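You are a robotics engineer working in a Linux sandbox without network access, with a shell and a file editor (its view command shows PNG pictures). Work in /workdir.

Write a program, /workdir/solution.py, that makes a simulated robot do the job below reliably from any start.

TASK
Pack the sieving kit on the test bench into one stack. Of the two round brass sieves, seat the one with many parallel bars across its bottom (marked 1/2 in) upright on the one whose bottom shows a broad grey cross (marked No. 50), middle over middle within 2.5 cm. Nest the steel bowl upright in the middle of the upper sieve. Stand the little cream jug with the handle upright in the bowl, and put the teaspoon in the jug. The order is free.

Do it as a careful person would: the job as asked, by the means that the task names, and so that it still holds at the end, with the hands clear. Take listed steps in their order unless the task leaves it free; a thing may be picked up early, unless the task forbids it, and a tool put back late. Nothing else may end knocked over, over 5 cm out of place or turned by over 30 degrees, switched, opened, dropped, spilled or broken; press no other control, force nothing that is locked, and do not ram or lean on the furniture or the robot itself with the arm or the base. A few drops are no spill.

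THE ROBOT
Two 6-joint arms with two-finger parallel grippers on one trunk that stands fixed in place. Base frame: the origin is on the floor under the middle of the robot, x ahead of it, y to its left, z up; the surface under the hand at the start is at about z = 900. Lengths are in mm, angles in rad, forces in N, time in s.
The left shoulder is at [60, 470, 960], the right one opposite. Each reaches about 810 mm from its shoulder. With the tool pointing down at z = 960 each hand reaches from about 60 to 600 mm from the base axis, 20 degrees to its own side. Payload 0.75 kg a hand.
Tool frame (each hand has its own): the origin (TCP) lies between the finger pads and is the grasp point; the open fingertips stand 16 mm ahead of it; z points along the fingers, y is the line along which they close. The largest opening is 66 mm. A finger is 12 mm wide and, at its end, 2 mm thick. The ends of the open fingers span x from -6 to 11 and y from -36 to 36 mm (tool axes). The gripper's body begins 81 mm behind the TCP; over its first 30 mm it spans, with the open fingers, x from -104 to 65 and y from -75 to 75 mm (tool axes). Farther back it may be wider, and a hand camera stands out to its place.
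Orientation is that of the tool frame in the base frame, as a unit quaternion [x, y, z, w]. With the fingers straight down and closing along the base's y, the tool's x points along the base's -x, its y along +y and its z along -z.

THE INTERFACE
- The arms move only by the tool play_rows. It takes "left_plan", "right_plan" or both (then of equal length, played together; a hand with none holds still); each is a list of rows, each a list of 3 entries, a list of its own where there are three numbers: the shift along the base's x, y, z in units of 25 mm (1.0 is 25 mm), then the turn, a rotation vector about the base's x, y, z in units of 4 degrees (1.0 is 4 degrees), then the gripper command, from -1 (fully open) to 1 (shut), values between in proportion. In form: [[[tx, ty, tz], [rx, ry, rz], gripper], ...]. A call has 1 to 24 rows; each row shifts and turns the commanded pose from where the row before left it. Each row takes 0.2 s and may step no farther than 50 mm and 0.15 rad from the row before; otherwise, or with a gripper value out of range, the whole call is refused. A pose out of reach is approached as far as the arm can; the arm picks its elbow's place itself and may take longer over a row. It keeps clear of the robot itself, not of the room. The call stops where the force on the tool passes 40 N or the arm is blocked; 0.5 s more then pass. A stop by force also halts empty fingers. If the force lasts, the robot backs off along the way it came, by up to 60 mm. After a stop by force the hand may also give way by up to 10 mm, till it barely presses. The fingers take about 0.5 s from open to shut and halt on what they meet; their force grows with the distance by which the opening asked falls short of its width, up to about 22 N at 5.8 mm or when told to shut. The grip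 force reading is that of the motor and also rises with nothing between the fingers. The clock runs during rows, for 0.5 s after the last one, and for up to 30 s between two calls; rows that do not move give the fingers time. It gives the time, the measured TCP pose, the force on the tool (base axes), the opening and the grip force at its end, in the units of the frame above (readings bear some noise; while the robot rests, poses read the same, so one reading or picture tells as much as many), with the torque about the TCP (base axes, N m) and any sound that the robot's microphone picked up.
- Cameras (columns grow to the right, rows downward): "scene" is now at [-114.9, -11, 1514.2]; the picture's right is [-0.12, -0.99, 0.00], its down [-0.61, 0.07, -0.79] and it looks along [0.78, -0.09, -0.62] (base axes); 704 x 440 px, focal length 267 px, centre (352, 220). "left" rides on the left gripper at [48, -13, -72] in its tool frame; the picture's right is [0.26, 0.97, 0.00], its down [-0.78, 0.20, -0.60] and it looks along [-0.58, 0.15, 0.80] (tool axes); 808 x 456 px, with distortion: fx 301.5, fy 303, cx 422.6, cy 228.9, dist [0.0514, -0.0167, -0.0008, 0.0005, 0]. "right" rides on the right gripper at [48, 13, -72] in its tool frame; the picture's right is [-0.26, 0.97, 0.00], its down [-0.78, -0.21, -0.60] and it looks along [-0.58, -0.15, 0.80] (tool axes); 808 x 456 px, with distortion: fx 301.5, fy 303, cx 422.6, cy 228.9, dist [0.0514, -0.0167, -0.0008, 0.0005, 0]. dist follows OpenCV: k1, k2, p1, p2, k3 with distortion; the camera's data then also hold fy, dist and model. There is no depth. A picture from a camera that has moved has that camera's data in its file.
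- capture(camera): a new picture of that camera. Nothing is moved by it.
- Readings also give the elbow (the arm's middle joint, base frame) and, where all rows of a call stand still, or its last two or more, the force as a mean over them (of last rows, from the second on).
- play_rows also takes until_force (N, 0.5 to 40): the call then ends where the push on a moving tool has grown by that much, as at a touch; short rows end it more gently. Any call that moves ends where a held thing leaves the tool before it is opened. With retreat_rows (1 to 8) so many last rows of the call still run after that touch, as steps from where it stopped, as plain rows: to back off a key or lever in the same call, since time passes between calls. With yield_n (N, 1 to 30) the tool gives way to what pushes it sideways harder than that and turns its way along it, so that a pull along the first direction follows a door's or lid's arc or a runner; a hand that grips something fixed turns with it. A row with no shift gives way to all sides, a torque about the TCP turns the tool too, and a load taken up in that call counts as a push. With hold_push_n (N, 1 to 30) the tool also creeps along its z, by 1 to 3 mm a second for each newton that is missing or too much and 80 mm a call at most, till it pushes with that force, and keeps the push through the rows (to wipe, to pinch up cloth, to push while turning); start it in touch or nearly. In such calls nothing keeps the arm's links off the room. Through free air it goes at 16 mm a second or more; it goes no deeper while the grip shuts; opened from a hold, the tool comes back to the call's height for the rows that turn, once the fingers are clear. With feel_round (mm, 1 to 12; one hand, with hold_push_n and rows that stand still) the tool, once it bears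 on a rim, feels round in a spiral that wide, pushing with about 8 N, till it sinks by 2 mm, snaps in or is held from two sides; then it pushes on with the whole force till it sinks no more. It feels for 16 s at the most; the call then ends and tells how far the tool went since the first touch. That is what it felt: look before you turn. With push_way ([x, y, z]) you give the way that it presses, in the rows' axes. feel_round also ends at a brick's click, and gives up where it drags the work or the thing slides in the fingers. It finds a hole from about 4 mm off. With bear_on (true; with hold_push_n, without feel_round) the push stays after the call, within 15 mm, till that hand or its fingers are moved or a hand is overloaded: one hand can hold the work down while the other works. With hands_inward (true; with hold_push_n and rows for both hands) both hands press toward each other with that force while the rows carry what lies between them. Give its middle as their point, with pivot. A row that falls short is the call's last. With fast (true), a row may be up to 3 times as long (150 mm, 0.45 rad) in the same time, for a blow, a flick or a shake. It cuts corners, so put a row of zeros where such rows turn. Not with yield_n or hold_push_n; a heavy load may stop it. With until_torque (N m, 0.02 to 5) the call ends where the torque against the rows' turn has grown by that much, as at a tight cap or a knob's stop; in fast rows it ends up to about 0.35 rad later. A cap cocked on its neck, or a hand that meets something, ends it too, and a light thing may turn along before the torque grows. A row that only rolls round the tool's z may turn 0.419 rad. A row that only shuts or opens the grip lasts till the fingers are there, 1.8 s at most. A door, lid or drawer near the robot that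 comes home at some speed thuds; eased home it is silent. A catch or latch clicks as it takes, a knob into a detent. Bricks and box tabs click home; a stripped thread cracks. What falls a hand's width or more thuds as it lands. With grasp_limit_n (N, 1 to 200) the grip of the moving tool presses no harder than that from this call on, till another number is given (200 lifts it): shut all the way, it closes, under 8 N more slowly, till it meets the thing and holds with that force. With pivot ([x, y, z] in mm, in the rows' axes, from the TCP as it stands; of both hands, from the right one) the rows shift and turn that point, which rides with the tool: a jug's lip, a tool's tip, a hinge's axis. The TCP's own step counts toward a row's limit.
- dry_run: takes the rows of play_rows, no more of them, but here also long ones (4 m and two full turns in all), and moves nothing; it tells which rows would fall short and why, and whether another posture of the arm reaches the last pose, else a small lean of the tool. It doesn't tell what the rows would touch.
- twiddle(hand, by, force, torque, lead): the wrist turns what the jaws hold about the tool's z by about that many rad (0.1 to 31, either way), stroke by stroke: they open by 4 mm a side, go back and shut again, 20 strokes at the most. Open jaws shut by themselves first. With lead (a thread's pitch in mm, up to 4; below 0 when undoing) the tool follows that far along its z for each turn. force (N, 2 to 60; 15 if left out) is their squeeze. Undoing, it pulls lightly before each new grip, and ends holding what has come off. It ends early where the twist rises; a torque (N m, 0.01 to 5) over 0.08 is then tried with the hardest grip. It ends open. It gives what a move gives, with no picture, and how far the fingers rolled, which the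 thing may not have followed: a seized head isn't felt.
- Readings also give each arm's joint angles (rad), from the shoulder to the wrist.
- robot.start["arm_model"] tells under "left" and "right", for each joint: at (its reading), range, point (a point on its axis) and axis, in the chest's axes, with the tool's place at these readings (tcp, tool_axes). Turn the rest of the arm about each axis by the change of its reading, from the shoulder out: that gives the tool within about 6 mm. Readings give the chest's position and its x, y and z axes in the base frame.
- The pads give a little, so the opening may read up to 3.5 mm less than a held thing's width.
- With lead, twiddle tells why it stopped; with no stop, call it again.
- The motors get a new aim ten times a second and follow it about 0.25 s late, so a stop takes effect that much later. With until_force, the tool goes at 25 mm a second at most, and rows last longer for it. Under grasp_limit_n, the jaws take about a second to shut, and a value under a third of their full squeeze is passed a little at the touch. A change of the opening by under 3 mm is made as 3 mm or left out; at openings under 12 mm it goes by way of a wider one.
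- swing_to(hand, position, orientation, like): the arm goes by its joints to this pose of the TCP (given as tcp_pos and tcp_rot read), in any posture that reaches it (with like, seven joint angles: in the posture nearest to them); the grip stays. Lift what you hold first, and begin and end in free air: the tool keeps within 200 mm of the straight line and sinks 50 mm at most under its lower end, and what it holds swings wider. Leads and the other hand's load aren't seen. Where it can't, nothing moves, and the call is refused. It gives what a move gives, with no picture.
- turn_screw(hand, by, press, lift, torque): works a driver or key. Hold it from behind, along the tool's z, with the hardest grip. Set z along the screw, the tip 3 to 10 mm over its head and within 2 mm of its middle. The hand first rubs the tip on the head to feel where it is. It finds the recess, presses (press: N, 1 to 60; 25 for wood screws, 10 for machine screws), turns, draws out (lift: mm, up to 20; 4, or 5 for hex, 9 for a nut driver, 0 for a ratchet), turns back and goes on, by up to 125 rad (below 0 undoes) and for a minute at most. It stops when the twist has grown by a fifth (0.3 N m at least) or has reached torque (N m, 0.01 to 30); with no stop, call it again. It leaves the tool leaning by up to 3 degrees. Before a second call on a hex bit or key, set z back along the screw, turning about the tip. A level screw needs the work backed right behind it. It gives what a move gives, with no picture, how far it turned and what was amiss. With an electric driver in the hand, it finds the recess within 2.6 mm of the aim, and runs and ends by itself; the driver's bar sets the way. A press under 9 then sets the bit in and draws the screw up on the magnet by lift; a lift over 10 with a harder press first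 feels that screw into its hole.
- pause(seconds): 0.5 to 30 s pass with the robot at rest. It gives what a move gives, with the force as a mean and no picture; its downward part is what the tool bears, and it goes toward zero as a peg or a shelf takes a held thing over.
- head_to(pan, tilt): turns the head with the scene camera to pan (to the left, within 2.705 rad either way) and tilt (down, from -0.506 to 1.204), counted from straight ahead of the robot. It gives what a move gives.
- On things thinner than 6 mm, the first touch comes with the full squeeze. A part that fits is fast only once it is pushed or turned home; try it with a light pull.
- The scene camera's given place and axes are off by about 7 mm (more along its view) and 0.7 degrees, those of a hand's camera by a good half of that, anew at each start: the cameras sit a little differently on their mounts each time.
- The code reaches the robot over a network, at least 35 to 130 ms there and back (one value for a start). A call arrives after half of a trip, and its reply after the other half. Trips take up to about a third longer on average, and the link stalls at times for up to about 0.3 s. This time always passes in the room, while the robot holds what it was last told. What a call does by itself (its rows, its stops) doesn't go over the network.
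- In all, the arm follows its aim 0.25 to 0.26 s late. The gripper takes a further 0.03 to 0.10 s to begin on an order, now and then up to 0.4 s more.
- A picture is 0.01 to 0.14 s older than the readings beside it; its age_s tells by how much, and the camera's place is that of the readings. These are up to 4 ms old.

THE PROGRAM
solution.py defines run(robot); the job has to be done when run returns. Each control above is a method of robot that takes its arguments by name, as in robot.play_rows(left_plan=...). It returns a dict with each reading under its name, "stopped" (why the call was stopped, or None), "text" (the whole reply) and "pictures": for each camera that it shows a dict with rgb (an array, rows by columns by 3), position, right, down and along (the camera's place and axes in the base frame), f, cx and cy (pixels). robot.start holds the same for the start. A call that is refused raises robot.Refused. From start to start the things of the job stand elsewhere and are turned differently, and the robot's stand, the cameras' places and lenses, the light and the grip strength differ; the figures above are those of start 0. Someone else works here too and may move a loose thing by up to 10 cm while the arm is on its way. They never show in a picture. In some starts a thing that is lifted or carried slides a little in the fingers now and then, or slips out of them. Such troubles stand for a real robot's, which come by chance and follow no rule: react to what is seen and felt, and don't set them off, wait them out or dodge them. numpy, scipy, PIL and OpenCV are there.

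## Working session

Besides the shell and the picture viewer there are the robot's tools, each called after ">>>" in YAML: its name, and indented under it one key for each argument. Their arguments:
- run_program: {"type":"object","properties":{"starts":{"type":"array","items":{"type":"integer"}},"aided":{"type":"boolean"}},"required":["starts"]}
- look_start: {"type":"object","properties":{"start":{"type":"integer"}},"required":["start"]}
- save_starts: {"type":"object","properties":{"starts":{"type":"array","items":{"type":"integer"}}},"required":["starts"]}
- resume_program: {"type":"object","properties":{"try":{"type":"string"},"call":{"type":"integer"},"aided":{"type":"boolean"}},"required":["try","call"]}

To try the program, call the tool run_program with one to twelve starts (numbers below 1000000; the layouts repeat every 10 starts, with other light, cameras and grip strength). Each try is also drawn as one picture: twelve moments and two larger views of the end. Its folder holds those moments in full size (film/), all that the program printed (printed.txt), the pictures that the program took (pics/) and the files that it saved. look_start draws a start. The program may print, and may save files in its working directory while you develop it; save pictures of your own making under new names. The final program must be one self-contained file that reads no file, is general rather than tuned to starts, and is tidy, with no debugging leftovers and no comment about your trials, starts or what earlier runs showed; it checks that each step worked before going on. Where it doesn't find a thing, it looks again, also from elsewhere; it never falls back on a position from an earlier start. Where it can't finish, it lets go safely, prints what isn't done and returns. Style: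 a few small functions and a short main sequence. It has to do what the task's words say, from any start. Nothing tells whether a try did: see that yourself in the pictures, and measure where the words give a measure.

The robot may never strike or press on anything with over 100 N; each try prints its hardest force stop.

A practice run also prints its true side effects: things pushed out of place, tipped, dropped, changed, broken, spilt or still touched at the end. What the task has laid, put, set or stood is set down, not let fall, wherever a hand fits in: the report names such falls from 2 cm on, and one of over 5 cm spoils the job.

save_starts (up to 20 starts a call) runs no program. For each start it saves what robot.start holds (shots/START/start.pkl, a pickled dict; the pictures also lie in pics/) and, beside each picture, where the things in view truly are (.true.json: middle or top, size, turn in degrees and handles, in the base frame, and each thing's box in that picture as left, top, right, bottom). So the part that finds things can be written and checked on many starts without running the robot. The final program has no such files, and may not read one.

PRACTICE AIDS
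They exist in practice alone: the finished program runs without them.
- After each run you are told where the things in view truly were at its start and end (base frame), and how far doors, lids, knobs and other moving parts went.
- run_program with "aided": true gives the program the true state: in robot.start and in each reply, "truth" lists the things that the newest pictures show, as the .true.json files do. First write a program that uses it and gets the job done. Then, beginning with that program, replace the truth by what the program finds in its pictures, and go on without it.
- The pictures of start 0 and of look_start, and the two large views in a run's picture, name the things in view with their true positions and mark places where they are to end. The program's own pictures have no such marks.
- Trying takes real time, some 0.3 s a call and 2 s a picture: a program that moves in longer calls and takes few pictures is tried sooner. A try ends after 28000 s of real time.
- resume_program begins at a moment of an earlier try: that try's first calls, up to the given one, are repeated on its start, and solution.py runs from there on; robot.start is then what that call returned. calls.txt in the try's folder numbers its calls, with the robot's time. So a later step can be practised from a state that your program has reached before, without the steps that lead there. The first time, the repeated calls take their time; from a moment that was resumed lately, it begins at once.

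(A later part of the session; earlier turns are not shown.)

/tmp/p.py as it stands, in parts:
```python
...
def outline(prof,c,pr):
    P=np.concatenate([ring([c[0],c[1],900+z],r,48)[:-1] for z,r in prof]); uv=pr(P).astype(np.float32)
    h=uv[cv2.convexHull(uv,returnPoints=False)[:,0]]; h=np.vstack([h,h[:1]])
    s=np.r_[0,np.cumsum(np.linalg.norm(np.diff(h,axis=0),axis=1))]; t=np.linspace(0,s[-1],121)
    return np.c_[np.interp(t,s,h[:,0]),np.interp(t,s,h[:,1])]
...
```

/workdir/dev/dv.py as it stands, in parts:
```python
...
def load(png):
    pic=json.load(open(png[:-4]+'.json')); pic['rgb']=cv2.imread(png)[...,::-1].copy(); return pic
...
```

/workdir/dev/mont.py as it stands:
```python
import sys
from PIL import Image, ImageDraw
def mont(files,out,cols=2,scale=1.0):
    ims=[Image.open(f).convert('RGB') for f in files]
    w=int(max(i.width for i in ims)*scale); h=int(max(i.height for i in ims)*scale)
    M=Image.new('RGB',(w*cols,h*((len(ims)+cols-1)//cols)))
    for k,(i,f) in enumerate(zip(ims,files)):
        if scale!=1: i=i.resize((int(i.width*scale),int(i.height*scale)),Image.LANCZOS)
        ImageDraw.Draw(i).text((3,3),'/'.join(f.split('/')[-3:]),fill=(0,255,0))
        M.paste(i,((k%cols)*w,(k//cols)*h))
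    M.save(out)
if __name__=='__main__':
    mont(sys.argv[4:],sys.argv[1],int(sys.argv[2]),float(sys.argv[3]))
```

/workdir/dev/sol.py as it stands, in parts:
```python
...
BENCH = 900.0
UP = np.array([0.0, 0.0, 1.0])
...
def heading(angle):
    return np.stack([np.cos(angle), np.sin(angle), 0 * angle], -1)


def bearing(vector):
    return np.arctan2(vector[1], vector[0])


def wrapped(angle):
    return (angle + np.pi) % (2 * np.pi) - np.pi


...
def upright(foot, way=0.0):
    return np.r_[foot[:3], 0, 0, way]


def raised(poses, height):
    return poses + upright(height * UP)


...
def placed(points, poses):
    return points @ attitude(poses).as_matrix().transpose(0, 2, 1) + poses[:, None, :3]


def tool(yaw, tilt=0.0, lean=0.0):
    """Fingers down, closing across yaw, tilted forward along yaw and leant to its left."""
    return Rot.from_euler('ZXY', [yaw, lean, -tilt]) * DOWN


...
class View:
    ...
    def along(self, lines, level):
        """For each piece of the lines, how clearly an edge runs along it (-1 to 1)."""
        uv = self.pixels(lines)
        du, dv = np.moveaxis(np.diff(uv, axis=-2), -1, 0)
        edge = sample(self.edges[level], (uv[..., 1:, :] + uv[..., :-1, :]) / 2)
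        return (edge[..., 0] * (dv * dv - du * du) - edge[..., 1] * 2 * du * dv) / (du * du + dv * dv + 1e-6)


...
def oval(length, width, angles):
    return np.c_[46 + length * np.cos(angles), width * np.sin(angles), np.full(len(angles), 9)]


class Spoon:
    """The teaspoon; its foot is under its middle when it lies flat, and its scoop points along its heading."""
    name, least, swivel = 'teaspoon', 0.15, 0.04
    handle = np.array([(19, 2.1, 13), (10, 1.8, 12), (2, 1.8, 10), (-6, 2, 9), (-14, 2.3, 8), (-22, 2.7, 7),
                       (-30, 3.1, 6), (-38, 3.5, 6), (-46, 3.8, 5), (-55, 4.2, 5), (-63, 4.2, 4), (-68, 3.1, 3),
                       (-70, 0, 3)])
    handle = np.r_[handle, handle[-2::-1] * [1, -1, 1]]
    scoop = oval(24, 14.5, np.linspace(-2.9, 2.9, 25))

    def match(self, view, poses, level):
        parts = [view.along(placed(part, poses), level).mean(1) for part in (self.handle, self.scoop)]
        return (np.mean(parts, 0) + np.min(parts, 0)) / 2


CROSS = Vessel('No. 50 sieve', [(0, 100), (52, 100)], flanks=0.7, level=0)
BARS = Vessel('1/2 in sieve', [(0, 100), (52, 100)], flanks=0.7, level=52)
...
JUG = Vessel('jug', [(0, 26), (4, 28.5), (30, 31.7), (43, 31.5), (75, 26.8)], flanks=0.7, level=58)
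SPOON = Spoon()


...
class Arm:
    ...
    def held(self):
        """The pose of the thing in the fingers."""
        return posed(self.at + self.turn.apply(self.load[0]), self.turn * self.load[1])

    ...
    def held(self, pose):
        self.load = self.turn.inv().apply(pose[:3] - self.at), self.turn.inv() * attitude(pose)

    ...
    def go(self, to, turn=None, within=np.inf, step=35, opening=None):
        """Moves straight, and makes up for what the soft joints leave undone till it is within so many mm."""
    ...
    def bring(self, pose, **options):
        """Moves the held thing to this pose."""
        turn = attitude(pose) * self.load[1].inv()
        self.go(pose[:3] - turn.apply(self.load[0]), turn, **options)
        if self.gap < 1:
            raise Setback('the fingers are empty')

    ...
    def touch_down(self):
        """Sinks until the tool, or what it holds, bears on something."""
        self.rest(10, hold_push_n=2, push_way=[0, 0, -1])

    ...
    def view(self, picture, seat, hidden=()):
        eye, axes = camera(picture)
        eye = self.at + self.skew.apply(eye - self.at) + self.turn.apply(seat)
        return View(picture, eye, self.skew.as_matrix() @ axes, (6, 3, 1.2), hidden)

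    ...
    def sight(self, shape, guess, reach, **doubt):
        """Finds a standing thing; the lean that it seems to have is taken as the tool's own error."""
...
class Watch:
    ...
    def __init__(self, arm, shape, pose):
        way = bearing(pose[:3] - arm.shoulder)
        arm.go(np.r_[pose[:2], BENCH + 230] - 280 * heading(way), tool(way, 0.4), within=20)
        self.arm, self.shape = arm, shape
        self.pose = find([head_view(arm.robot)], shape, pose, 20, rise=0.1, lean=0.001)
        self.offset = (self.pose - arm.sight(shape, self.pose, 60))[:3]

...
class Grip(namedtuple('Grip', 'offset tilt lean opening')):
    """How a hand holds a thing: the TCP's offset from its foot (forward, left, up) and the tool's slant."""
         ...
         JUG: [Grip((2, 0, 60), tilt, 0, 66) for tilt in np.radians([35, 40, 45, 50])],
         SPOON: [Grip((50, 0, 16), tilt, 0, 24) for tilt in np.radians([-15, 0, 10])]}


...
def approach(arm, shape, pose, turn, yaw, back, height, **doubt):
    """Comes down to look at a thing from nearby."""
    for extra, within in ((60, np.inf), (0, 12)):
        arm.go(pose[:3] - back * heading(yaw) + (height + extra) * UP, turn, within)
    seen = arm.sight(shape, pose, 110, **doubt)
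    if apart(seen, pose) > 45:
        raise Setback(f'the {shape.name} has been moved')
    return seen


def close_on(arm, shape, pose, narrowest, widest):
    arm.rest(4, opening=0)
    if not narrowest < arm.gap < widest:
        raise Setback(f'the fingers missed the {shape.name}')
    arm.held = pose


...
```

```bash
    pose = approach(arm, shape, pose, tool(yaw, grip.tilt), yaw, back, height)
    at, turn = grip.pose(pose, yaw)
    if shape is not JUG:
        arm.go(at - turn.apply(100 * UP), turn)
    arm.go(at - turn.apply(55 * UP), turn, within=5, opening=grip.opening)
    pose = arm.sight(shape, pose, 12)
    at, turn = grip.pose(pose, yaw)
    for distance, within in ((42, 3 if shape is JUG else 8), (20, np.inf), (0, 5)):
        arm.go(at - turn.apply(distance * UP), turn, within, step=12)
    close_on(arm, shape, pose, *((52, 64) if shape is JUG else (1, 10)))


def take_spoon(arm, pose, where):
    out = bearing(pose[:3] - arm.shoulder)
    yaw = out + np.clip(wrapped(pose[5] + np.pi - out), -2.8, 2.8)
    grip = min(GRIPS[SPOON], key=lambda grip: awkwardness(arm, grip, pose, yaw, 110, obstacles(where, but=None)))
    pose = approach(arm, SPOON, pose, tool(yaw, grip.tilt), yaw, 10 + 120 * np.tan(grip.tilt), 120,
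                    lean=0.02, ways=np.radians(np.arange(-16, 17, 4)))
    for height in (45, 22):
        yaw = out + np.clip(wrapped(pose[5] + np.pi - out), -2.8, 2.8)
        at, turn = grip.pose(pose[:3] - 50 * (heading(pose[5]) + heading(yaw)), yaw)
        arm.go(at + height * UP, turn, within=4, opening=30 if height > 30 else grip.opening)
        if height > 30:
            pose = arm.sight(SPOON, pose, 12, lean=0.02)
    arm.go(at + 8 * UP, turn, step=8)
    arm.touch_down()
    arm.go(np.r_[at[:2], arm.at[2] + 1], turn)
    close_on(arm, SPOON, upright(np.r_[pose[:2], arm.at[2] - 16], yaw + np.pi), 4, 11)


def lower(arm, watch, shape, fit, heights):
    """Brings the held thing down by stages, toward the pose fit, which is counted from the watched vessel."""
    for height in heights:
        if arm.held[2] > watch.pose[2] + fit[2] + height + 40:
            arm.bring(raised(upright(watch.pose) + fit, height + 25), step=12)
        arm.bring(raised(upright(watch.pose) + fit, height), step=12)
        arm.held = find(watch.look(), shape, arm.held, 24)


def let_go(arm, opening, way):
    arm.rest(3, opening=opening)
    arm.load, start, turn = None, arm.at, arm.turn
    for distance in (12, 30, 70):
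        arm.go(start + distance * way, turn, step=12)


def put_spoon(arm, watcher, where, spoon):
    watch = Watch(watcher, JUG, where[JUG])
    take_spoon(arm, spoon, where)
    arm.bring(raised(arm.held, 110), step=20)
    yaw = bearing(watch.pose[:3] - arm.shoulder) + 0.4
    fit = np.r_[15 * heading(yaw) + 78 * UP, 1.36 * heading(yaw - np.pi / 2)[:2], yaw + np.pi]
    arm.bring(np.r_[arm.held[:2], BENCH + 150, 0, 0, fit[5]])
    lower(arm, watch, SPOON, fit, (110, 95, 85))
    for height in (60, 30, 0):
        arm.bring(raised(upright(watch.pose) + fit, height), step=12)
    watch.look()
    let_go(arm, 30, -arm.turn.apply(UP))
    watch.look()


def stack(arm, watcher, where, shape, base):
    watch = Watch(watcher, base, where[base])
    carry = watch.pose[2] + base.height + 35
    grip, take, put = plan(arm, shape, where, raised(watch.pose, shape.level - base.level), carry)
    take_vessel(arm, shape, where[shape], grip, take)
    way = arm.held[5] + put - take
    fit = upright((shape.level - base.level) * UP - (6 if shape is JUG else 0) * heading(way), way)
    arm.bring(np.r_[arm.held[:2], carry, arm.held[3:]], within=15, step=15)
    lower(arm, watch, shape, fit, (carry - BENCH - shape.level, 30, 12))
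    arm.touch_down()
    arm.held = find(watch.look(), shape, arm.held, 24)
    let_go(arm, grip.opening, UP if shape is JUG else -arm.turn.apply(UP))


def survey(robot, arms, attempt):
    for arm in arms:
        arm.park()
    robot.head_to(pan=[-0.1, -0.3, 0.1][attempt % 3], tilt=0.8)
    view = head_view(robot)
    return view, scan_vessels(view)


def nearest_first(arms, pose):
    return sorted(arms, key=lambda arm: apart(arm.shoulder, pose))


def run(robot):
    readings = dict(robot.start)
    arms = [Arm(robot, name, readings) for name in ('left', 'right')]
    view, where = survey(robot, arms, 0)
    spoon = scan_spoon(view, where)[0]
    put_spoon(*nearest_first(arms, spoon), where, spoon)
    for shape, base in ((BARS, CROSS), (BOWL, BARS), (JUG, BOWL)):
        view, where = survey(robot, arms, 0)
        stack(*nearest_first(arms, where[shape]), where, shape, base)
    survey(robot, arms, 0)
EOF
cat > dev/wrap.py <<'EOF'
import sys; sys.path.insert(0,'/workdir/dev')
import spy
def run(robot): spy.run(robot)
EOF
cat > dev/spy.py <<'EOF'
"""dev only: runs sol.run with logging patched in"""
import sys, traceback, pickle, numpy as np, cv2, sol, dv
from tap import Tap
R=None; VIEWS=[]; FINDS=[]; LAST={}
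def truth(shape,near):
    key={'No':'sieve','1/':'sieve','bo':'weighing bowl','ju':'jug','te':'teaspoon'}[shape.name[:2]]
    T=[t for t in (R.truth or []) if key in t['name']]
    if not T: return None
    def foot(t):
        c=np.array(t['centre'],float)
        if key=='teaspoon': return c
        c[2]-=t['size'][2]/2
        if key=='jug': c-=13.5*sol.heading(np.radians(t['yaw']))
        return c
    t=min(T,key=lambda t:np.linalg.norm(foot(t)-near[:3])); return foot(t),t
def patch():
    vi=sol.View.__init__
    def init(s,picture,eye,axes,blurs,hidden=()):
        vi(s,picture,eye,axes,blurs,hidden); s.n=R.n; s.fits=[]; s.blurs=blurs; s.hidden=hidden; s.cam=R.cam; s.truth=R.truth
    sol.View.__init__=init
    bf=sol.best_fit
    def best_fit(*a,**k):
        r=bf(*a,**k); LAST['r']=r; return r
    sol.best_fit=best_fit
    def report(kind,views,shape,guess,k):
        pose,q=LAST['r']; t=truth(shape,pose)
        p=pose[:3]+(sol.attitude(pose).apply([0,0,7]) if shape is sol.SPOON else 0)
        print('   ',kind,[v.cam[0]+str(v.n) for v in views],shape.name,'q%.2f'%q,pose[:3].round().astype(int),'' if guess is None else 'd%s'%(pose[:3]-guess[:3]).round().astype(int),'lean',np.degrees(pose[3:]).round().astype(int),
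              '' if t is None else 'ERR %s true %s tilt %s yaw %s'%((p-t[0]).round().astype(int),t[0].round().astype(int),t[1]['tilt'],t[1]['yaw']))
        for v in views:
            v.fits.append((shape,pose))
            if v not in VIEWS: VIEWS.append(v)
        FINDS.append(dict(kind=kind,views=[dict(n=v.n,cam=v.cam,eye=v.eye.copy(),axes=v.axes,blurs=v.blurs,hidden=v.hidden) for v in views],shape=shape.name,guess=guess,k=k,pose=pose,q=q,truth=t))
    fd=sol.find
    def find(views,shape,guess,reach,**k):
        try: return fd(views,shape,guess,reach,**k)
        finally: report('find',views,shape,guess,dict(k,reach=reach))
    sol.find=find
    sc=sol.scan
    def scan(view,shape,*a,**k):
        try: return sc(view,shape,*a,**k)
        finally: report('scan',[view],shape,None,{})
    sol.scan=scan
    def loud(name,fmt=None):
        f=getattr(sol,name,None)
        if f is None: return
        def g(*a,**k):
            if fmt is None: print('==',name,[x.name for x in a if hasattr(x,'name')])
            r=f(*a,**k)
            if fmt: print('   ',name,fmt(r))
            return r
        setattr(sol,name,g)
    loud('plan',lambda r:(r[0].offset,np.degrees([r[0].tilt,r[1],r[2]]).round()))
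    loud('scan_spoon',lambda r:[(int(p[0]),int(p[1]),int(np.degrees(p[5]))) for p in r])
    for n in('spoon_stands',): loud(n,lambda r:r)
    for n in('put_spoon','stack','let_go','put_back','survey'): loud(n)
    si=sol.Setback.__init__
    def setback(s,*a): si(s,*a); print('!! SETBACK',a); LAST.setdefault('setbacks',[]).append('#%d %s'%(R.n,str(a[0])[-60:]))
    sol.Setback.__init__=setback
def run(robot):
    global R
    R=Tap(robot); out=open('notes.txt','w',buffering=1); so=sys.stdout; sys.stdout=out; patch()
    try: sol.run(R)
    except Exception: print('\n'.join(l for l in traceback.format_exc().split('\n') if 'File' in l or not l.startswith(' '))[-700:]); print(traceback.format_exc().split('\n')[-2][:150],file=so)
    sys.stdout=so
    if LAST.get('setbacks'): print(LAST['setbacks'])
    R.save(); pickle.dump(FINDS,open('finds.pkl','wb'))
    for v in VIEWS: cv2.imwrite('v%03d%s.jpg'%(v.n,v.cam[0]),dv.overlay(v,v.fits,2 if v.cam=='scene' else 1,(170,120,540,330) if v.cam=='scene' else None,str(v.n)))
EOF
cat > dev/tap.py <<'EOF'
import numpy as np
import pickle as _pickle
class Tap:
    def __init__(s,robot,verbose=True):
        s._r=robot; s.start=robot.start; s.Refused=robot.Refused; s.log=[('start',{},{k:v for k,v in robot.start.items() if k!='pictures'})]; s.verbose=verbose; s.truth=robot.start.get('truth'); s.n=0; s.cam='start'; s.t=0
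    def __getattr__(s,k):
        def call(**kw):
            r=getattr(s._r,k)(**kw); s.n+=1
            s.log.append((k,kw,{a:b for a,b in r.items() if a!='pictures'}))
            if k=='capture':
                s.cam=kw['camera']
                if r.get('truth'): s.truth=r['truth']
            if k=='play_rows' and s.verbose:
                for h in('left','right'):
                    if h+'_plan' in kw:
                        P=kw[h+'_plan']; d=np.sum([p[0] for p in P],0)*25
                        extra=[l for l in r['text'].split('\n') if not any(l.startswith(q) for q in('time','left','right','chest','head','stop'))]
                        print(' #%d'%s.n,h[0],'PUSH %.1fs'%(r['time']-s.t) if 'hold_push_n' in kw else 'd',np.round(d).astype(int),'at',np.round(r[h+'_tcp_pos']).astype(int),'F',np.round(r[h+'_contact_force']).astype(int),'gap',r[h+'_finger_gap'],(r['stopped'] or '').split('): ')[-1][:60],extra or '')
            s.t=r.get('time',s.t)
            return r
        return call
    def save(s): _pickle.dump(s.log,open('log.pkl','wb'))
EOF
cat > dev/mock.py <<'EOF'
import sys; sys.path.insert(0,'/workdir/dev')
import sol, pickle, json, numpy as np
from scipy.spatial.transform import Rotation as Rot
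class Mock:
    class Refused(Exception): pass
    def __init__(s,n): s.start=pickle.load(open('/workdir/shots/%d/start.pkl'%n,'rb')); s.r={k:v for k,v in s.start.items() if k!='pictures'}; s.calls=0; s.worst=0; s.where=[]
    def head_to(s,**k): return s.r
    def capture(s,camera): return dict(pictures=s.start['pictures'])
    def play_rows(s,**k):
        s.calls+=1; s.r['stopped']=None
        for h in('left','right'):
            assert len(k.get(h+'_plan',[]))<=24
            for t,w,g in k.get(h+'_plan',[]):
                assert np.linalg.norm(t)<=2 and np.radians(np.linalg.norm(w)*4)<=0.15,(t,w)
                s.r[h+'_tcp_pos']=np.array(s.r[h+'_tcp_pos'])+25*np.array(t); R=Rot.from_rotvec(np.radians(w)*4)*Rot.from_quat(s.r[h+'_tcp_rot']); s.r[h+'_tcp_rot']=R.as_quat(); s.r[h+'_finger_gap']=max((1-g)*33,s.width)
                sh=np.array([60,470 if h=='left' else -470,960]); W=s.r[h+'_tcp_pos']-R.apply([0,0,200])-sh; d=np.linalg.norm(W)
                el=np.arctan2(W[2],np.hypot(*W[:2]))-np.arccos(np.clip((d*d+306**2-301**2)/(2*d*306),-1,1)); fore=np.r_[np.cos(el)*W[:2]/np.hypot(*W[:2]),np.sin(el)]
                pitch=np.degrees(np.arccos(fore@R.apply([0,0,1])))
                if (d>592 or pitch>122) and not any(w[1]==s.calls for w in s.where): s.where.append((h[0],s.calls,tuple(s.r[h+'_tcp_pos'].round().astype(int).tolist()),round(d),round(pitch)))
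            if h+'_plan' in k and V: print(s.calls,h,s.r[h+'_tcp_pos'].round(),round(d),round(pitch),np.degrees((R*sol.DOWN.inv()).as_euler('ZXY')).round())
        return s.r
    width=5
V='-v' in sys.argv
sol.find=lambda view,shape,guess,*a,**k: guess.copy()
sol.Arm.calibrate=lambda *a:None
pl=sol.plan
def plan(arm,shape,*a):
    r=pl(arm,shape,*a); print(' ',shape.name,r[0].offset,np.degrees([r[0].tilt,r[1],r[2]]).round(),end=' |'); Mock.width=60 if shape is sol.JUG else 5; return r
sol.plan=plan
def truth_where(n,stage):
    T=json.load(open('/workdir/shots/%d/pics/000_scene.true.json'%n)); T=T['things'] if isinstance(T,dict) else T
    return T
L={0:[(447,255),(450,13),(445,-297),(412,-200,0),(410,-115,0)],1:[(427,249),(430,30),(400,-377),(381,-224,3),(410,-115,0)],2:[(480,210),(442,-18),(438,-396),(394,-242,98),(460,-165,0)],3:[(451,265),(401,28),(445,-297),(412,-200,0),(427,-114,-2)],4:[(530,260),(496,23),(545,-297),(512,-200,0),(469,-138,180)],5:[(427,200),(423,-19),(388,-403),(412,-250,0),(445,-174,171)],6:[(430,210),(421,-28),(399,-454),(412,-250,0),(438,-176,1)],7:[(455,266),(484,40),(452,-395),(465,-216,4),(460,-115,0)],8:[(422,214),(395,-25),(389,-426),(412,-250,0),(410,-165,0)],9:[(515,219),(492,-19),(458,-425),(462,-250,0),(460,-165,0)]}
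st=sol.stack
def stack(arm,watcher,where,shape,base):
    st(arm,watcher,where,shape,base); W[shape]=np.r_[W[sol.CROSS][:2],900+shape.level,0,0,0]
sol.stack=stack
sol.spoon_stands=lambda *a: True
for n in [int(a) for a in sys.argv[1:] if a[0]!='-']:
    l=L[n%10]; P=lambda p: np.array([p[0],p[1],900,0,0,np.radians(p[2]) if len(p)>2 else 0.])
    W={sol.CROSS:P(l[1]),sol.BARS:P(l[0]),sol.BOWL:P(l[2]),sol.JUG:P(l[3])}; W[sol.JUG][:3]-=13.5*sol.heading(W[sol.JUG][5])
    sol.scan_vessels=lambda *a: dict(W); sol.scan_spoon=lambda *a:[P(l[4])]
    m=Mock(n); Mock.width=5; print(n,end='')
    try: sol.run(m)
    except sol.Setback as e: print('SETBACK',e,end='')
    print(m.calls,'\n    ',m.where)
EOF
cp dev/wrap.py solution.py; python3 dev/mock.py 0 -v | head -70; python3 dev/mock.py 0 1 2 3 4 5 6 7 8 9
```

```text
01 left [ 250.  470. 1160.] 443 112 [ 0.  0. -0.]
2 right [ 250. -470. 1160.] 443 112 [-0.  0. -0.]
3 left [ 272.   50. 1130.] 529 80 [-63.   0. -23.]
4 right [ 420. -115. 1080.] 598 113 [180.   0.   0.]
5 right [ 420. -115. 1020.] 569 97 [180.   0.   0.]
6 right [ 360. -115.  961.] 506 80 [180.   0.   0.]
7 right [ 360. -115.  938.] 498 76 [180.   0.   0.]
8 right [ 360. -115.  924.] 493 74 [180.   0.   0.]
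9 right [ 360. -115.  924.] 493 74 [180.   0.   0.]
10 right [ 360. -115.  925.] 493 74 [180.   0.   0.]
11 right [ 360. -115.  925.] 493 74 [180.   0.   0.]
12 right [ 360. -115. 1035.] 540 94 [-180.    0.    0.]
13 right [ 434.  -71. 1066.] 627 119 [61.  0.  0.]
14 right [ 403. -191. 1140.] 351 37 [ 61.   0. -78.]
15 right [ 403. -191. 1125.] 342 37 [ 61.   0. -78.]
16 right [ 403. -191. 1115.] 336 38 [ 61.   0. -78.]
17 right [ 403. -191. 1090.] 322 38 [ 61.   0. -78.]
18 right [ 403. -191. 1060.] 307 40 [ 61.   0. -78.]
19 right [ 403. -191. 1030.] 294 43 [ 61.   0. -78.]
20 right [ 403. -191. 1030.] 294 43 [ 61.   0. -78.]
21 right [ 398. -202. 1033.] 287 44 [ 61.   0. -78.]
22 right [ 389. -217. 1037.] 276 45 [ 61.   0. -78.]
23 right [ 371. -252. 1045.] 256 50 [ 61.   0. -78.]
24 left [ 250.  470. 1160.] 443 112 [-0.  0. -0.]
25 right [ 371. -252. 1090.] 281 48 [ 61.   0. -78.]
26 right [ 250. -470. 1160.] 443 112 [0. 0. 0.]
27 right [ 274. -205. 1130.] 441 78 [ 51.   0. -23.]
  1/2 in sieve (0, -99, 30) [   0.  -80. -100.] |28 left [ 432.  339. 1130.] 541 106 [-80.   0.   0.]
29 left [ 432.  339. 1070.] 502 94 [-80.   0.   0.]
30 left [ 333.  235. 1029.] 431 78 [-80.  10.   0.]
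31 left [340. 236. 984.] 409 70 [-80.  10.   0.]
32 left [343. 237. 971.] 404 68 [-80.  10.   0.]
33 left [346. 237. 950.] 395 64 [-80.  10.   0.]
34 left [350. 238. 930.] 388 60 [-80.  10.   0.]
35 left [350. 238. 930.] 388 60 [-80.  10.   0.]
36 left [ 350.  238. 1017.] 432 76 [-80.  10.   0.]
37 left [ 353.   30. 1017.] 566 89 [-100.   10.    0.]
38 left [ 353.   30. 1012.] 564 88 [-100.   10.   -0.]
39 left [353.  30. 994.] 556 85 [-100.   10.   -0.]
40 left [353.  30. 994.] 556 85 [-100.   10.   -0.]
41 left [353.  30. 994.] 556 85 [-100.   10.   -0.]
42 left [ 351.   31. 1006.] 560 87 [-100.   10.   -0.]
43 left [ 348.   31. 1024.] 566 90 [-100.   10.   -0.]
44 left [ 341.   32. 1063.] 581 98 [-100.   10.   -0.]
45 left [ 341.   32. 1090.] 596 106 [-100.   10.   -0.]
46 left [ 250.  470. 1160.] 443 112 [0. 0. 0.]
47 right [ 250. -470. 1160.] 443 112 [-0.  0. -0.]
48 left [ 268.  226. 1130.] 429 78 [-50.   0. -23.]
  bowl (0, 73, 50) [ 15.  70. 120.] |49 right [ 407. -401. 1130.] 491 96 [ 70.   0. -15.]
50 right [ 407. -401. 1070.] 448 85 [ 70.   0. -15.]
51 right [ 340. -286. 1042.] 371 62 [ 70. -18. -15.]
52 right [ 356. -280. 1001.] 356 53 [ 70. -18. -15.]
53 right [ 361. -278.  989.] 352 51 [ 70. -18. -15.]
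54 right [ 369. -275.  968.] 347 47 [ 70. -18. -15.]
55 right [ 376. -272.  950.] 344 43 [ 70. -18. -15.]
56 right [ 376. -272.  950.] 344 43 [ 70. -18. -15.]
57 right [ 376. -272. 1089.] 431 70 [ 70. -18. -15.]
58 right [ 387.  -23. 1089.] 572 82 [120. -18. -15.]
59 right [ 387.  -23. 1061.] 557 76 [120. -18. -15.]
60 right [ 387.  -23. 1036.] 545 71 [120. -18. -15.]
61 right [ 387.  -23. 1018.] 537 68 [120. -18. -15.]
62 right [ 387.  -23. 1018.] 537 68 [120. -18. -15.]
63 right [ 387.  -23. 1018.] 537 68 [120. -18. -15.]
64 right [ 385.  -28. 1029.] 538 69 [120. -18. -15.]
65 right [ 383.  -35. 1046.] 540 71 [120. -18. -15.]
66 right [ 378.  -50. 1082.] 547 77 [120. -18. -15.]
67 left [ 250.  470. 1160.] 443 112 [0. 0. 0.]
68 right [ 250. -470. 1160.] 443 112 [-0.  0.  0.]
69 left [ 268.  226. 1130.] 429 78 [-50.   0. -23.]
  jug (2, 0, 60) [45. 40. 50.] |70 right [ 341. -248. 1065.] 328 37 [ 40.   0. -45.]
0  1/2 in sieve (0, -99, 30) [   0.  -80. -100.] |  bowl (0, 73, 50) [ 15.  70. 120.] |  jug (2, 0, 60) [45. 40. 50.] |88 
     [('r', 4, (420, -115, 1080), 598, 113), ('r', 13, (409, -86, 1056), 598, 110), ('r', 14, (432, -80, 1072), 604, 110), ('l', 45, (341, 32, 1090), 596, 106)]
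1  1/2 in sieve (0, -99, 30) [  0. -80. -90.] |  bowl (0, 73, 50) [30. 70. 80.] |  jug (2, 0, 60) [45. 40. 60.] |89 
     [('r', 4, (420, -115, 1080), 598, 113), ('r', 13, (409, -86, 1056), 598, 110), ('r', 14, (430, -81, 1071), 605, 111), ('l', 45, (319, 30, 1090), 593, 106)]
2  1/2 in sieve (0, -99, 30) [   0.  -80. -110.] |  bowl (0, 73, 50) [  0.  70. 120.] |  jug (2, 0, 60) [40. 50. 50.] |89 
     [('r', 4, (461, -203, 1090), 597, 118), ('r', 5, (491, -165, 1050), 626, 125), ('r', 13, (483, -126, 1064), 596, 100), ('l', 45, (338, 20, 1090), 600, 107)]
3  1/2 in sieve (0, -99, 30) [  0. -80. -90.] |  bowl (0, 73, 50) [ 15.  70. 110.] |  jug (2, 0, 60) [40. 40. 60.] |88 
     [('r', 4, (429, -130, 1083), 597, 112), ('r', 5, (437, -114, 1050), 594, 107), ('r', 13, (416, -90, 1052), 597, 109), ('r', 14, (447, -79, 1072), 614, 115)]
4  1/2 in sieve (0, -99, 30) [   0.  -70. -110.] |  bowl (0, 73, 50) [42. 70. 80.] |  jug (2, 0, 60) [50. 30. 50.] |90 
     [('r', 12, (519, -138, 1017), 595, 96), ('r', 13, (516, -132, 1039), 604, 103), ('r', 14, (499, -106, 1073), 597, 94), ('l', 45, (392, 61, 1090), 596, 104)]
5  1/2 in sieve (0, -99, 30) [   0.  -80. -110.] |  bowl (0, 73, 50) [  0.  70. 110.] |  jug (2, 0, 60) [35. 40. 50.] |89 
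     [('l', 45, (319, 19, 1090), 593, 104)]
6  1/2 in sieve (0, -99, 30) [   0.  -80. -110.] |  bowl (0, 73, 50) [  0.  60. 110.] |  jug (2, 0, 60) [35. 40. 50.] |89 
     [('r', 4, (451, -200, 1087), 593, 117), ('r', 5, (469, -175, 1050), 605, 122), ('l', 45, (317, 10, 1090), 599, 107)]
7  1/2 in sieve (0, -99, 30) [   0.  -80. -100.] |  bowl (0, 73, 50) [42. 70. 80.] |  jug (2, 0, 60) [50. 40. 50.] |90 
     [('r', 4, (451, -146, 1087), 604, 117), ('r', 5, (470, -115, 1050), 615, 118), ('r', 13, (434, -102, 1045), 597, 108), ('r', 14, (486, -83, 1071), 637, 114)]
8  1/2 in sieve (0, -99, 30) [   0.  -80. -110.] |  bowl (0, 73, 50) [  0.  60. 100.] |  jug (2, 0, 60) [35. 40. 60.] |89 
     [('r', 13, (438, -124, 1066), 597, 111)]
9  1/2 in sieve (0, -99, 30) [  15.  -80. -110.] |  bowl (0, 73, 50) [30. 60. 80.] |  jug (2, 0, 60) [45. 30. 50.] |89 
     [('r', 4, (470, -165, 1080), 603, 115), ('r', 13, (460, -140, 1054), 596, 109), ('r', 14, (487, -135, 1072), 607, 113)]
```

```bash
cd /workdir; python3 - <<'EOF'
import re
s=open('dev/sol.py').read()
a=s.index('def take_spoon'); b=s.index('def lower(')
s=s[:a]+'''def spoon_grip(arm, spoon):
    """The TCP, yaw and tilt for a pinch on the broad end of the handle, with the scoop behind the fingers."""
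    out = bearing(spoon[:3] - arm.shoulder)
    twist = np.clip(wrapped(spoon[5] + np.pi - out), -2.8, 2.8)
    return spoon[:3] - 50 * heading(spoon[5]) + 16 * UP, out + twist, 0.25 * np.cos(twist)


def take_spoon(arm, pose):
    at, yaw, tilt = spoon_grip(arm, pose)
    pose = approach(arm, SPOON, pose, tool(yaw, tilt), yaw, 30 + 110 * tilt, 100,
                    lean=0.02, ways=np.radians(np.arange(-16, 17, 4)))
    at, yaw, tilt = spoon_grip(arm, pose)
    arm.go(at + 50 * UP - 45 * heading(yaw), tool(yaw, tilt), within=8)
    pose = arm.sight(SPOON, pose, 12, lean=0.02)
    at, yaw, tilt = spoon_grip(arm, pose)
    for height, within in ((45, 8), (22, 4), (8, np.inf)):
        arm.go(at + height * UP, tool(yaw, tilt), within, step=15, opening=24)
    arm.touch_down()
    arm.go(np.r_[at[:2], arm.at[2] + 1], tool(yaw, tilt))
    close_on(arm, SPOON, upright(arm.at - 50 * heading(yaw) - 16 * UP, yaw + np.pi), 4, 11)


'''+s[b:]
s=s.replace("take_spoon(arm, spoon, where)","take_spoon(arm, spoon)")
s=s.replace("    arm.bring(np.r_[arm.held[:2], BENCH + 150, 0, 0, fit[5]])\n","")
s=s.replace(""",
         SPOON: [Grip((50, 0, 16), tilt, 0, 24) for tilt in np.radians([-15, 0, 10])]}""","}")
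s=s.replace("for extra, within in ((60, np.inf), (0, 12)):","for extra, within in ((50, np.inf), (0, 12)):")
open('dev/sol.py','w').write(s)
EOF
python3 dev/mock.py 0 1 2 3 4 5 6 7 8 9 | grep -v sieve
```

```text
     [('l', 46, (341, 32, 1090), 596, 106)]
     [('l', 46, (319, 30, 1090), 593, 106)]
     [('l', 46, (338, 20, 1090), 600, 107)]
     []
     [('r', 13, (519, -138, 1017), 592, 94), ('l', 45, (392, 61, 1090), 596, 104)]
     [('l', 45, (319, 19, 1090), 593, 104)]
     [('l', 46, (317, 10, 1090), 599, 107)]
     []
     []
     []
```

>>> run_program:
  starts: [0]
  aided: true

```text
start 0: the program ran to its end; ended at 30 s after 19 calls; force stops 1, the hardest at 57 N; side effects: none; picture: runs/013_start0/film.png
truly, at the start (base frame, mm): test sieve middle [447.0, 255.0, 926.0], turned 179.0 degrees; test sieve middle [450.0, 13.0, 926.0], turned 0.0 degrees; weighing bowl middle [445.0, -297.0, 930.0], turned 0.0 degrees; creamer jug middle [412.0, -200.0, 937.0], turned 0.0 degrees; teaspoon middle [410.0, -115.0, 907.0], turned 0.0 degrees; gauge plunger middle [655.0, -50.0, 1093.0], slid to -0.0 (shut 0.0, open 75.0); bench balance tare key middle [549.0, -405.0, 938.0], slid to -0.0 (shut 0.0, open 3.0); hot plate dial middle [584.0, 235.0, 939.0], turned to 0.0 degrees (shut 0.0, open 140.0)
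truly, at the end (base frame, mm): test sieve middle [447.0, 255.0, 926.0], turned 179.0 degrees; test sieve middle [447.0, 6.0, 926.0], turned -2.0 degrees; weighing bowl middle [445.0, -297.0, 930.0], turned 0.0 degrees; creamer jug middle [412.0, -200.0, 937.0], turned 0.0 degrees; teaspoon middle [410.0, -117.0, 907.0], turned 0.0 degrees; bags drawer middle [490.0, -150.0, 696.0], slid to 0.0 (shut 0.0, open 368.0); core height gauge middle [680.0, -50.0, 1040.0], turned -90.0 degrees; gauge plunger middle [655.0, -50.0, 1093.0], slid to -0.0 (shut 0.0, open 75.0); bench balance tare key middle [549.0, -405.0, 938.0], slid to -0.0 (shut 0.0, open 3.0); bench balance middle [660.0, -340.0, 929.0], turned -90.0 degrees
truly, parts that move: gauge plunger slides from 0 (shut) to 75 (open) mm: -0 at the start, -0 to -0 on the way, -0 at the end; bench balance tare key slides from 0 (shut) to 3 (open) mm: -0 at the start, -0 to -0 on the way, -0 at the end; hot plate dial turns from 0 (shut) to 140 (open) degrees: 0 at the start, 0 to 0 on the way, 0 at the end; sample oven power switch turns from -12 (shut) to 12 (open) degrees: -12 at the start, -12 to -12 on the way, -12 at the end; sample oven door turns from 0 (shut) to 110 (open) degrees: 0 at the start, 0 to 0 on the way, 0 at the end; bags drawer slides from 0 (shut) to 368 (open) mm: 0 at the start, 0 to 0 on the way, 0 at the end
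sol.Setback: stopped in row 2 (right hand): the force on the tool passed its limit at 57 N (the readings are from after the stop); the commanded pose 
['#19  after the stop); the commanded pose is now the measured one']
```

```bash
cd /workdir; cat runs/013_start0/notes.txt | cut -c1-200; python3 dev/mont.py /tmp/a.png 2 1 runs/013_start0/v*r.jpg runs/013_start0/v*l.jpg; ls runs/013_start0/film
```

```text
== survey [<function Tap.__getattr__.<locals>.call at 0x7f0390b353a0>]
 #1 l d [-30 390  -1] at [ 252  471 1164] F [10  1  9] gap 66.0  
 #2 r d [ -45 -273   -2] at [ 254 -473 1167] F [10  0  9] gap 66.0  
    scan ['s4'] 1/2 in sieve q0.76 [457  20 900]  lean [0 0 0] ERR [7 7 0] true [450  13 900] tilt 0 yaw 0.0
    scan ['s4'] No. 50 sieve q0.71 [457 266 900]  lean [0 0 0] ERR [10 11  0] true [447 255 900] tilt 0 yaw 179.0
    scan ['s4'] jug q0.82 [ 409 -198  900]  lean [0 0 0] ERR [11  2  0] true [ 398 -200  900] tilt 0 yaw 0.0
    scan ['s4'] bowl q0.36 [ 453 -296  900]  lean [0 0 0] ERR [8 1 0] true [ 445 -297  900] tilt 0 yaw 0.0
    scan_spoon [(412, -109, 0), (307, -463, 265), (373, 464, 270)]
== put_spoon ['right', 'left']
 #5 l d [  28 -422  -34] at [ 276   56 1126] F [-7 14 -8] gap 66.0  
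    find ['s6'] jug q0.82 [ 410 -198  900] d[0 0 0] lean [ 0  0 15] ERR [11  2  0] true [ 398 -200  900] tilt 0 yaw 0.0
    find ['l7'] jug q0.71 [ 419 -232  890] d[  9 -34 -10] lean [-2  0 15] ERR [ 20 -32  -9] true [ 398 -200  900] tilt 0 yaw 0.0
 #8 r d [ 170  365 -116] at [ 419 -109 1044] F [-16 -18 -10] gap 66.0  
 #9 r d [  4   0 -44] at [ 424 -105  992] F [12 12  4] gap 66.0  
    find ['r10'] teaspoon q0.43 [ 409 -116  896] d[-3 -7 -4] lean [ 0  0 -1] ERR [-1 -1 -4] true [ 410 -115  907] tilt 0 yaw 0.0
 #11 r d [-19 -11 -30] at [ 408 -117  969] F [14 14  8] gap 66.0  
    find ['r12'] teaspoon q0.48 [ 413 -110  870] d[  3   6 -26] lean [0 0 2] ERR [  3   5 -30] true [ 410 -115  907] tilt 0 yaw 0.0
 #13 r d [-45   6 -37] at [ 359 -115  920] F [12 15 -1] gap 23.5  
 #14 r d [ 4  4 11] at [ 361 -113  927] F [ 2  0 -8] gap 23.5  
 #15 r d [  2   1 -19] at [ 366 -107  922] F [7 9 2] gap 23.5  
 #16 r d [ -2  -4 -13] at [ 366 -108  920] F [2 6 9] gap 23.5  
 #17 r d [ -3  -4 -12] at [ 365 -109  920] F [ 9 13 21] gap 23.1  
 #18 r d [ -2  -2 -11] at [ 364 -111  917] F [ 1  2 25] gap 23.8  
 #19 r d [ -1   0 -23] at [ 364 -111  917] F [-4 -7 -2] gap 23.5 the force on the tool passed its limit at 57 N (the readings 
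!! SETBACK ('stopped in row 2 (right hand): the force on the tool passed its limit at 57 N (the readings are from after the stop); the commanded pose is now the measured one',)
Traceback (most recent call last):
  File "/workdir/dev/spy.py", line 63, in run
  File "/workdir/dev/sol.py", line 619, in run
  File "/workdir/dev/spy.py", line 49, in g
  File "/workdir/dev/sol.py", line 576, in put_spoon
  File "/workdir/dev/sol.py", line 552, in take_spoon
  File "/workdir/dev/sol.py", line 373, in go
  File "/workdir/dev/sol.py", line 366, in play
sol.Setback: stopped in row 2 (right hand): the force on the tool passed its limit at 57 N (the readings are from after the stop); the commanded pose is now the measured one

00_0s.png
01_6s.png
02_6s.png
03_6s.png
04_14s.png
05_14s.png
06_14s.png
07_14s.png
08_20s.png
09_25s.png
10_25s.png
11_30s.png
```

View /workdir/runs/013_start0/film.png

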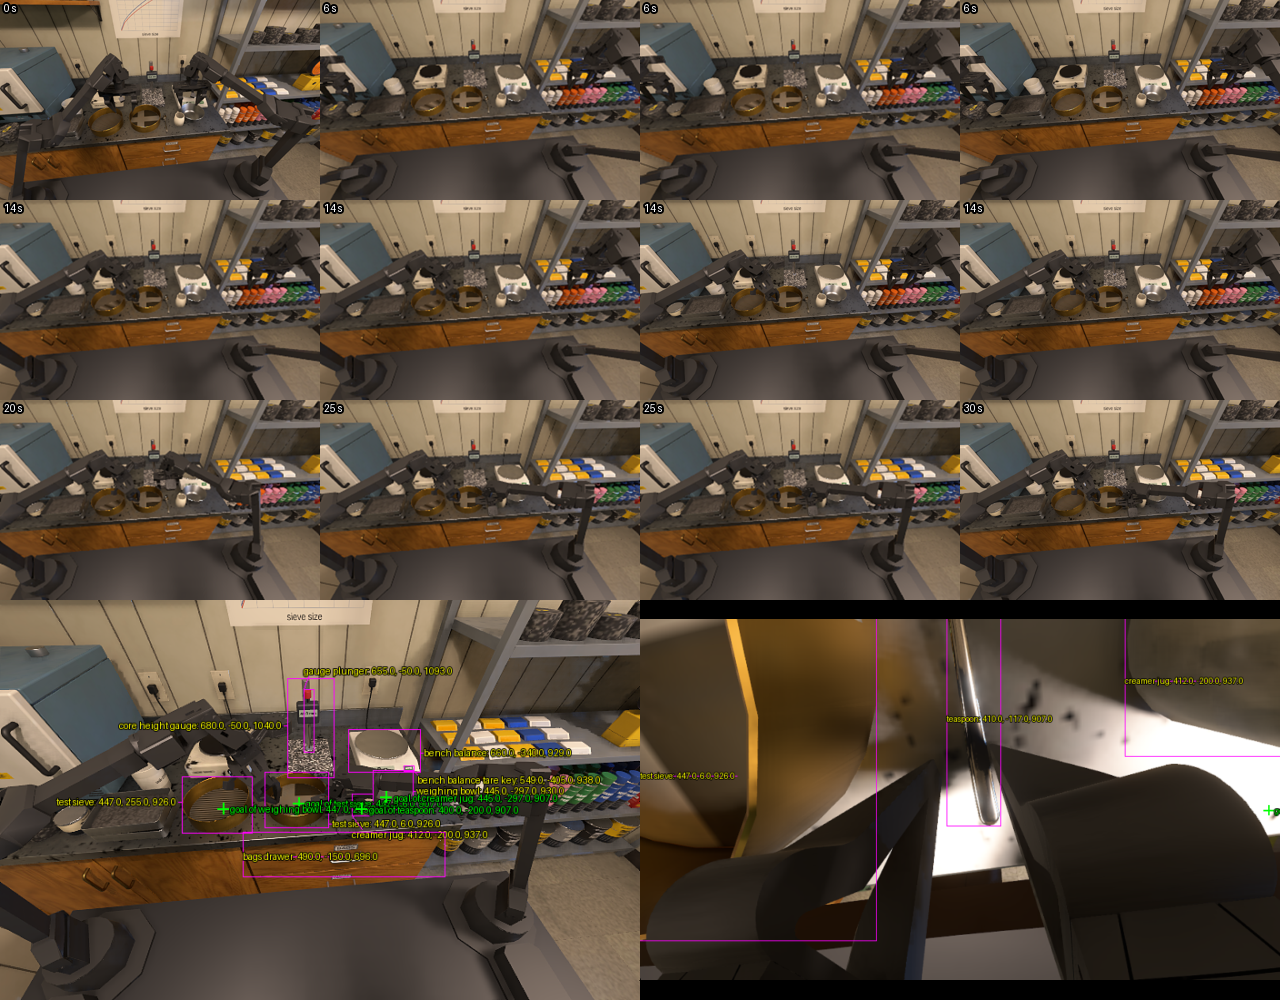

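```bash
cd /workdir; python3 dev/mont.py /tmp/a.png 2 0.8 runs/013_start0/v*r.jpg runs/013_start0/v*l.jpg runs/013_start0/film/11_30s.png; python3 -c "
import pickle,numpy as np
from scipy.spatial.transform import Rotation as Rot
for i,(k,kw,r) in enumerate(pickle.load(open('runs/013_start0/log.pkl','rb'))):
    if k=='play_rows' and 'right_plan' in kw: print(i,np.round(r['right_tcp_pos']),np.degrees((Rot.from_quat(r['right_tcp_rot'])*Rot.from_quat([0,1,0,0])).as_euler('ZXY')).round(),np.degrees(r['right_joint angles']).round(),r['right_elbow'])
"
```

```text
2 [ 254. -473. 1167.] [0. 0. 0.] [ -1. -27.   0.  95.   0. 112.  -1.] [-23.1, -468.1, 1253.9]
8 [ 419. -109. 1044.] [179.   1.   8.] [  48.   28.    0.   53.   -7.   94. -132.] [191.1, -326.0, 1196.0]
9 [ 424. -105.  992.] [-179.    1.    9.] [  48.   28.    0.   63.   -7.   83. -132.] [191.0, -325.0, 1195.9]
11 [ 408. -117.  969.] [178.  -0.  10.] [  48.   23.    0.   75.   -8.   74. -128.] [175.9, -339.9, 1210.9]
13 [ 359. -115.  920.] [-178.    2.    9.] [  53.   22.    0.   88.   -8.   67. -126.] [160.1, -336.8, 1216.9]
14 [ 361. -113.  927.] [-178.    1.    9.] [  53.   21.    0.   87.   -8.   68. -126.] [159.0, -337.1, 1217.0]
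15 [ 366. -107.  922.] [-178.   -1.   11.] [  53.   21.    0.   88.   -9.   63. -125.] [159.0, -338.0, 1218.1]
16 [ 366. -108.  920.] [-178.   -1.   11.] [  53.   21.    0.   88.   -9.   63. -125.] [159.0, -338.0, 1218.1]
17 [ 365. -109.  920.] [-178.   -1.   11.] [  53.   21.    0.   89.   -9.   63. -125.] [158.0, -339.1, 1217.9]
18 [ 364. -111.  917.] [-178.   -0.   11.] [  53.   21.    0.   89.   -9.   63. -125.] [158.9, -338.0, 1216.9]
19 [ 364. -111.  917.] [-178.   -0.   10.] [  53.   21.    0.   89.   -9.   63. -125.] [159.0, -337.8, 1218.2]
```

View /tmp/a.png

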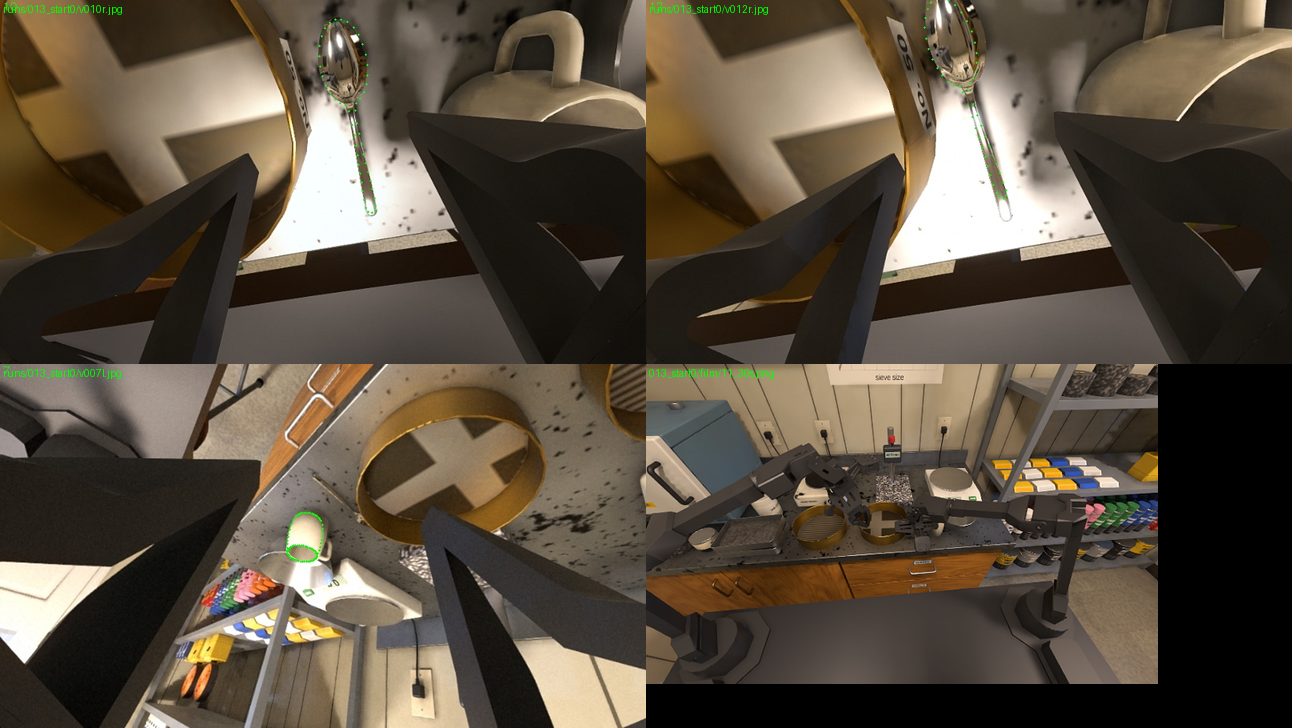

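```bash
cd /workdir; python3 - <<'EOF'
s=open('dev/sol.py').read()
a=s.index('class Spoon:'); b=s.index("CROSS = Vessel")
s=s[:a]+'''def spoon_handle(start):
    edge = np.array([(19, 2.1, 13), (10, 1.8, 12), (2, 1.8, 10), (-6, 2, 9), (-14, 2.3, 8), (-22, 2.7, 7), (-30, 3.1, 6),
                     (-38, 3.5, 6), (-46, 3.8, 5), (-55, 4.2, 5), (-63, 4.2, 4), (-68, 3.1, 3), (-70, 0, 3)])
    edge = edge[edge[:, 0] < start]
    return np.r_[edge, edge[-2::-1] * [1, -1, 1]]


class Spoon:
    """Parts of the teaspoon's outline. Lying flat, it has its foot under its middle and its scoop ahead."""
    name, least, swivel = 'teaspoon', 0.15, 0.04

    def __init__(self, *parts):
        self.parts = parts

    def match(self, view, poses, level):
        parts = [view.along(placed(part, poses), level).mean(1) for part in self.parts]
        return (np.mean(parts, 0) + np.min(parts, 0)) / 2


'''+s[b:]
s=s.replace("SPOON = Spoon()\n","SPOON = Spoon(spoon_handle(20), oval(24, 14.5, np.linspace(-2.9, 2.9, 25)))\nHANDLE = Spoon(spoon_handle(-10))\n")
a=s.index('def spoon_grip'); b=s.index('def lower(')
s=s[:a]+'''def spoon_grip(arm, spoon):
    """The TCP, yaw and tilt for a pinch on the broad end of the handle, with the scoop behind the fingers."""
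    out = bearing(spoon[:3] - arm.shoulder)
    twist = np.clip(wrapped(spoon[5] + np.pi - out), -2.8, 2.8)
    return np.r_[spoon[:2], BENCH + 17] - 50 * heading(spoon[5]), out + twist, 0.25 * np.cos(twist)


def take_spoon(arm, pose):
    at, yaw, tilt = spoon_grip(arm, pose)
    pose = approach(arm, SPOON, pose, tool(yaw, tilt), yaw, 30 + 110 * tilt, 115,
                    rise=4, lean=0.01, ways=np.radians(np.arange(-16, 17, 4)))
    at, yaw, tilt = spoon_grip(arm, pose)
    arm.go(at + 85 * UP, tool(yaw, tilt), opening=28)
    arm.go(at + 35 * UP, tool(yaw, tilt), within=6, step=15)
    across = heading(pose[5] + np.pi / 2)
    seen = arm.sight(HANDLE, raised(pose, BENCH - pose[2]), 12, rise=0.5, lean=0.001)
    at, yaw, tilt = spoon_grip(arm, upright(pose[:3] + across * ((seen - pose)[:3] @ across), seen[5]))
    arm.go(at + 22 * UP, tool(yaw, tilt), within=4, opening=24)
    arm.go(at + 12 * UP, tool(yaw, tilt))
    arm.touch_down()
    arm.go(np.r_[at[:2], arm.at[2] + 1], tool(yaw, tilt))
    close_on(arm, SPOON, upright(arm.at - 50 * heading(yaw) - 16 * UP, yaw + np.pi), 4, 11)


'''+s[b:]
s=s.replace("tool(way, 0.4), within=20)","tool(way - np.copysign(0.17, arm.shoulder[1]), 0.4), within=20)")
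s=s.replace("    pose = arm.sight(shape, pose, 12)\n","    pose = arm.sight(shape, pose, 12, rise=3)\n")
open('dev/sol.py','w').write(s)
s=open('dev/spy.py').read()
s=s.replace("if hasattr(x,'name')","if isinstance(x,(sol.Arm,sol.Vessel))").replace("if shape is sol.SPOON","if isinstance(shape,sol.Spoon)")
open('dev/spy.py','w').write(s)
EOF
python3 dev/mock.py 0 2 4 7 | grep -v sieve
```

```text
     [('l', 46, (341, 32, 1090), 596, 106)]
     [('l', 46, (338, 20, 1090), 600, 107)]
     [('r', 13, (519, -138, 1022), 595, 95), ('l', 45, (392, 61, 1090), 596, 104)]
     [('r', 4, (469, -115, 1065), 596, 102)]
```

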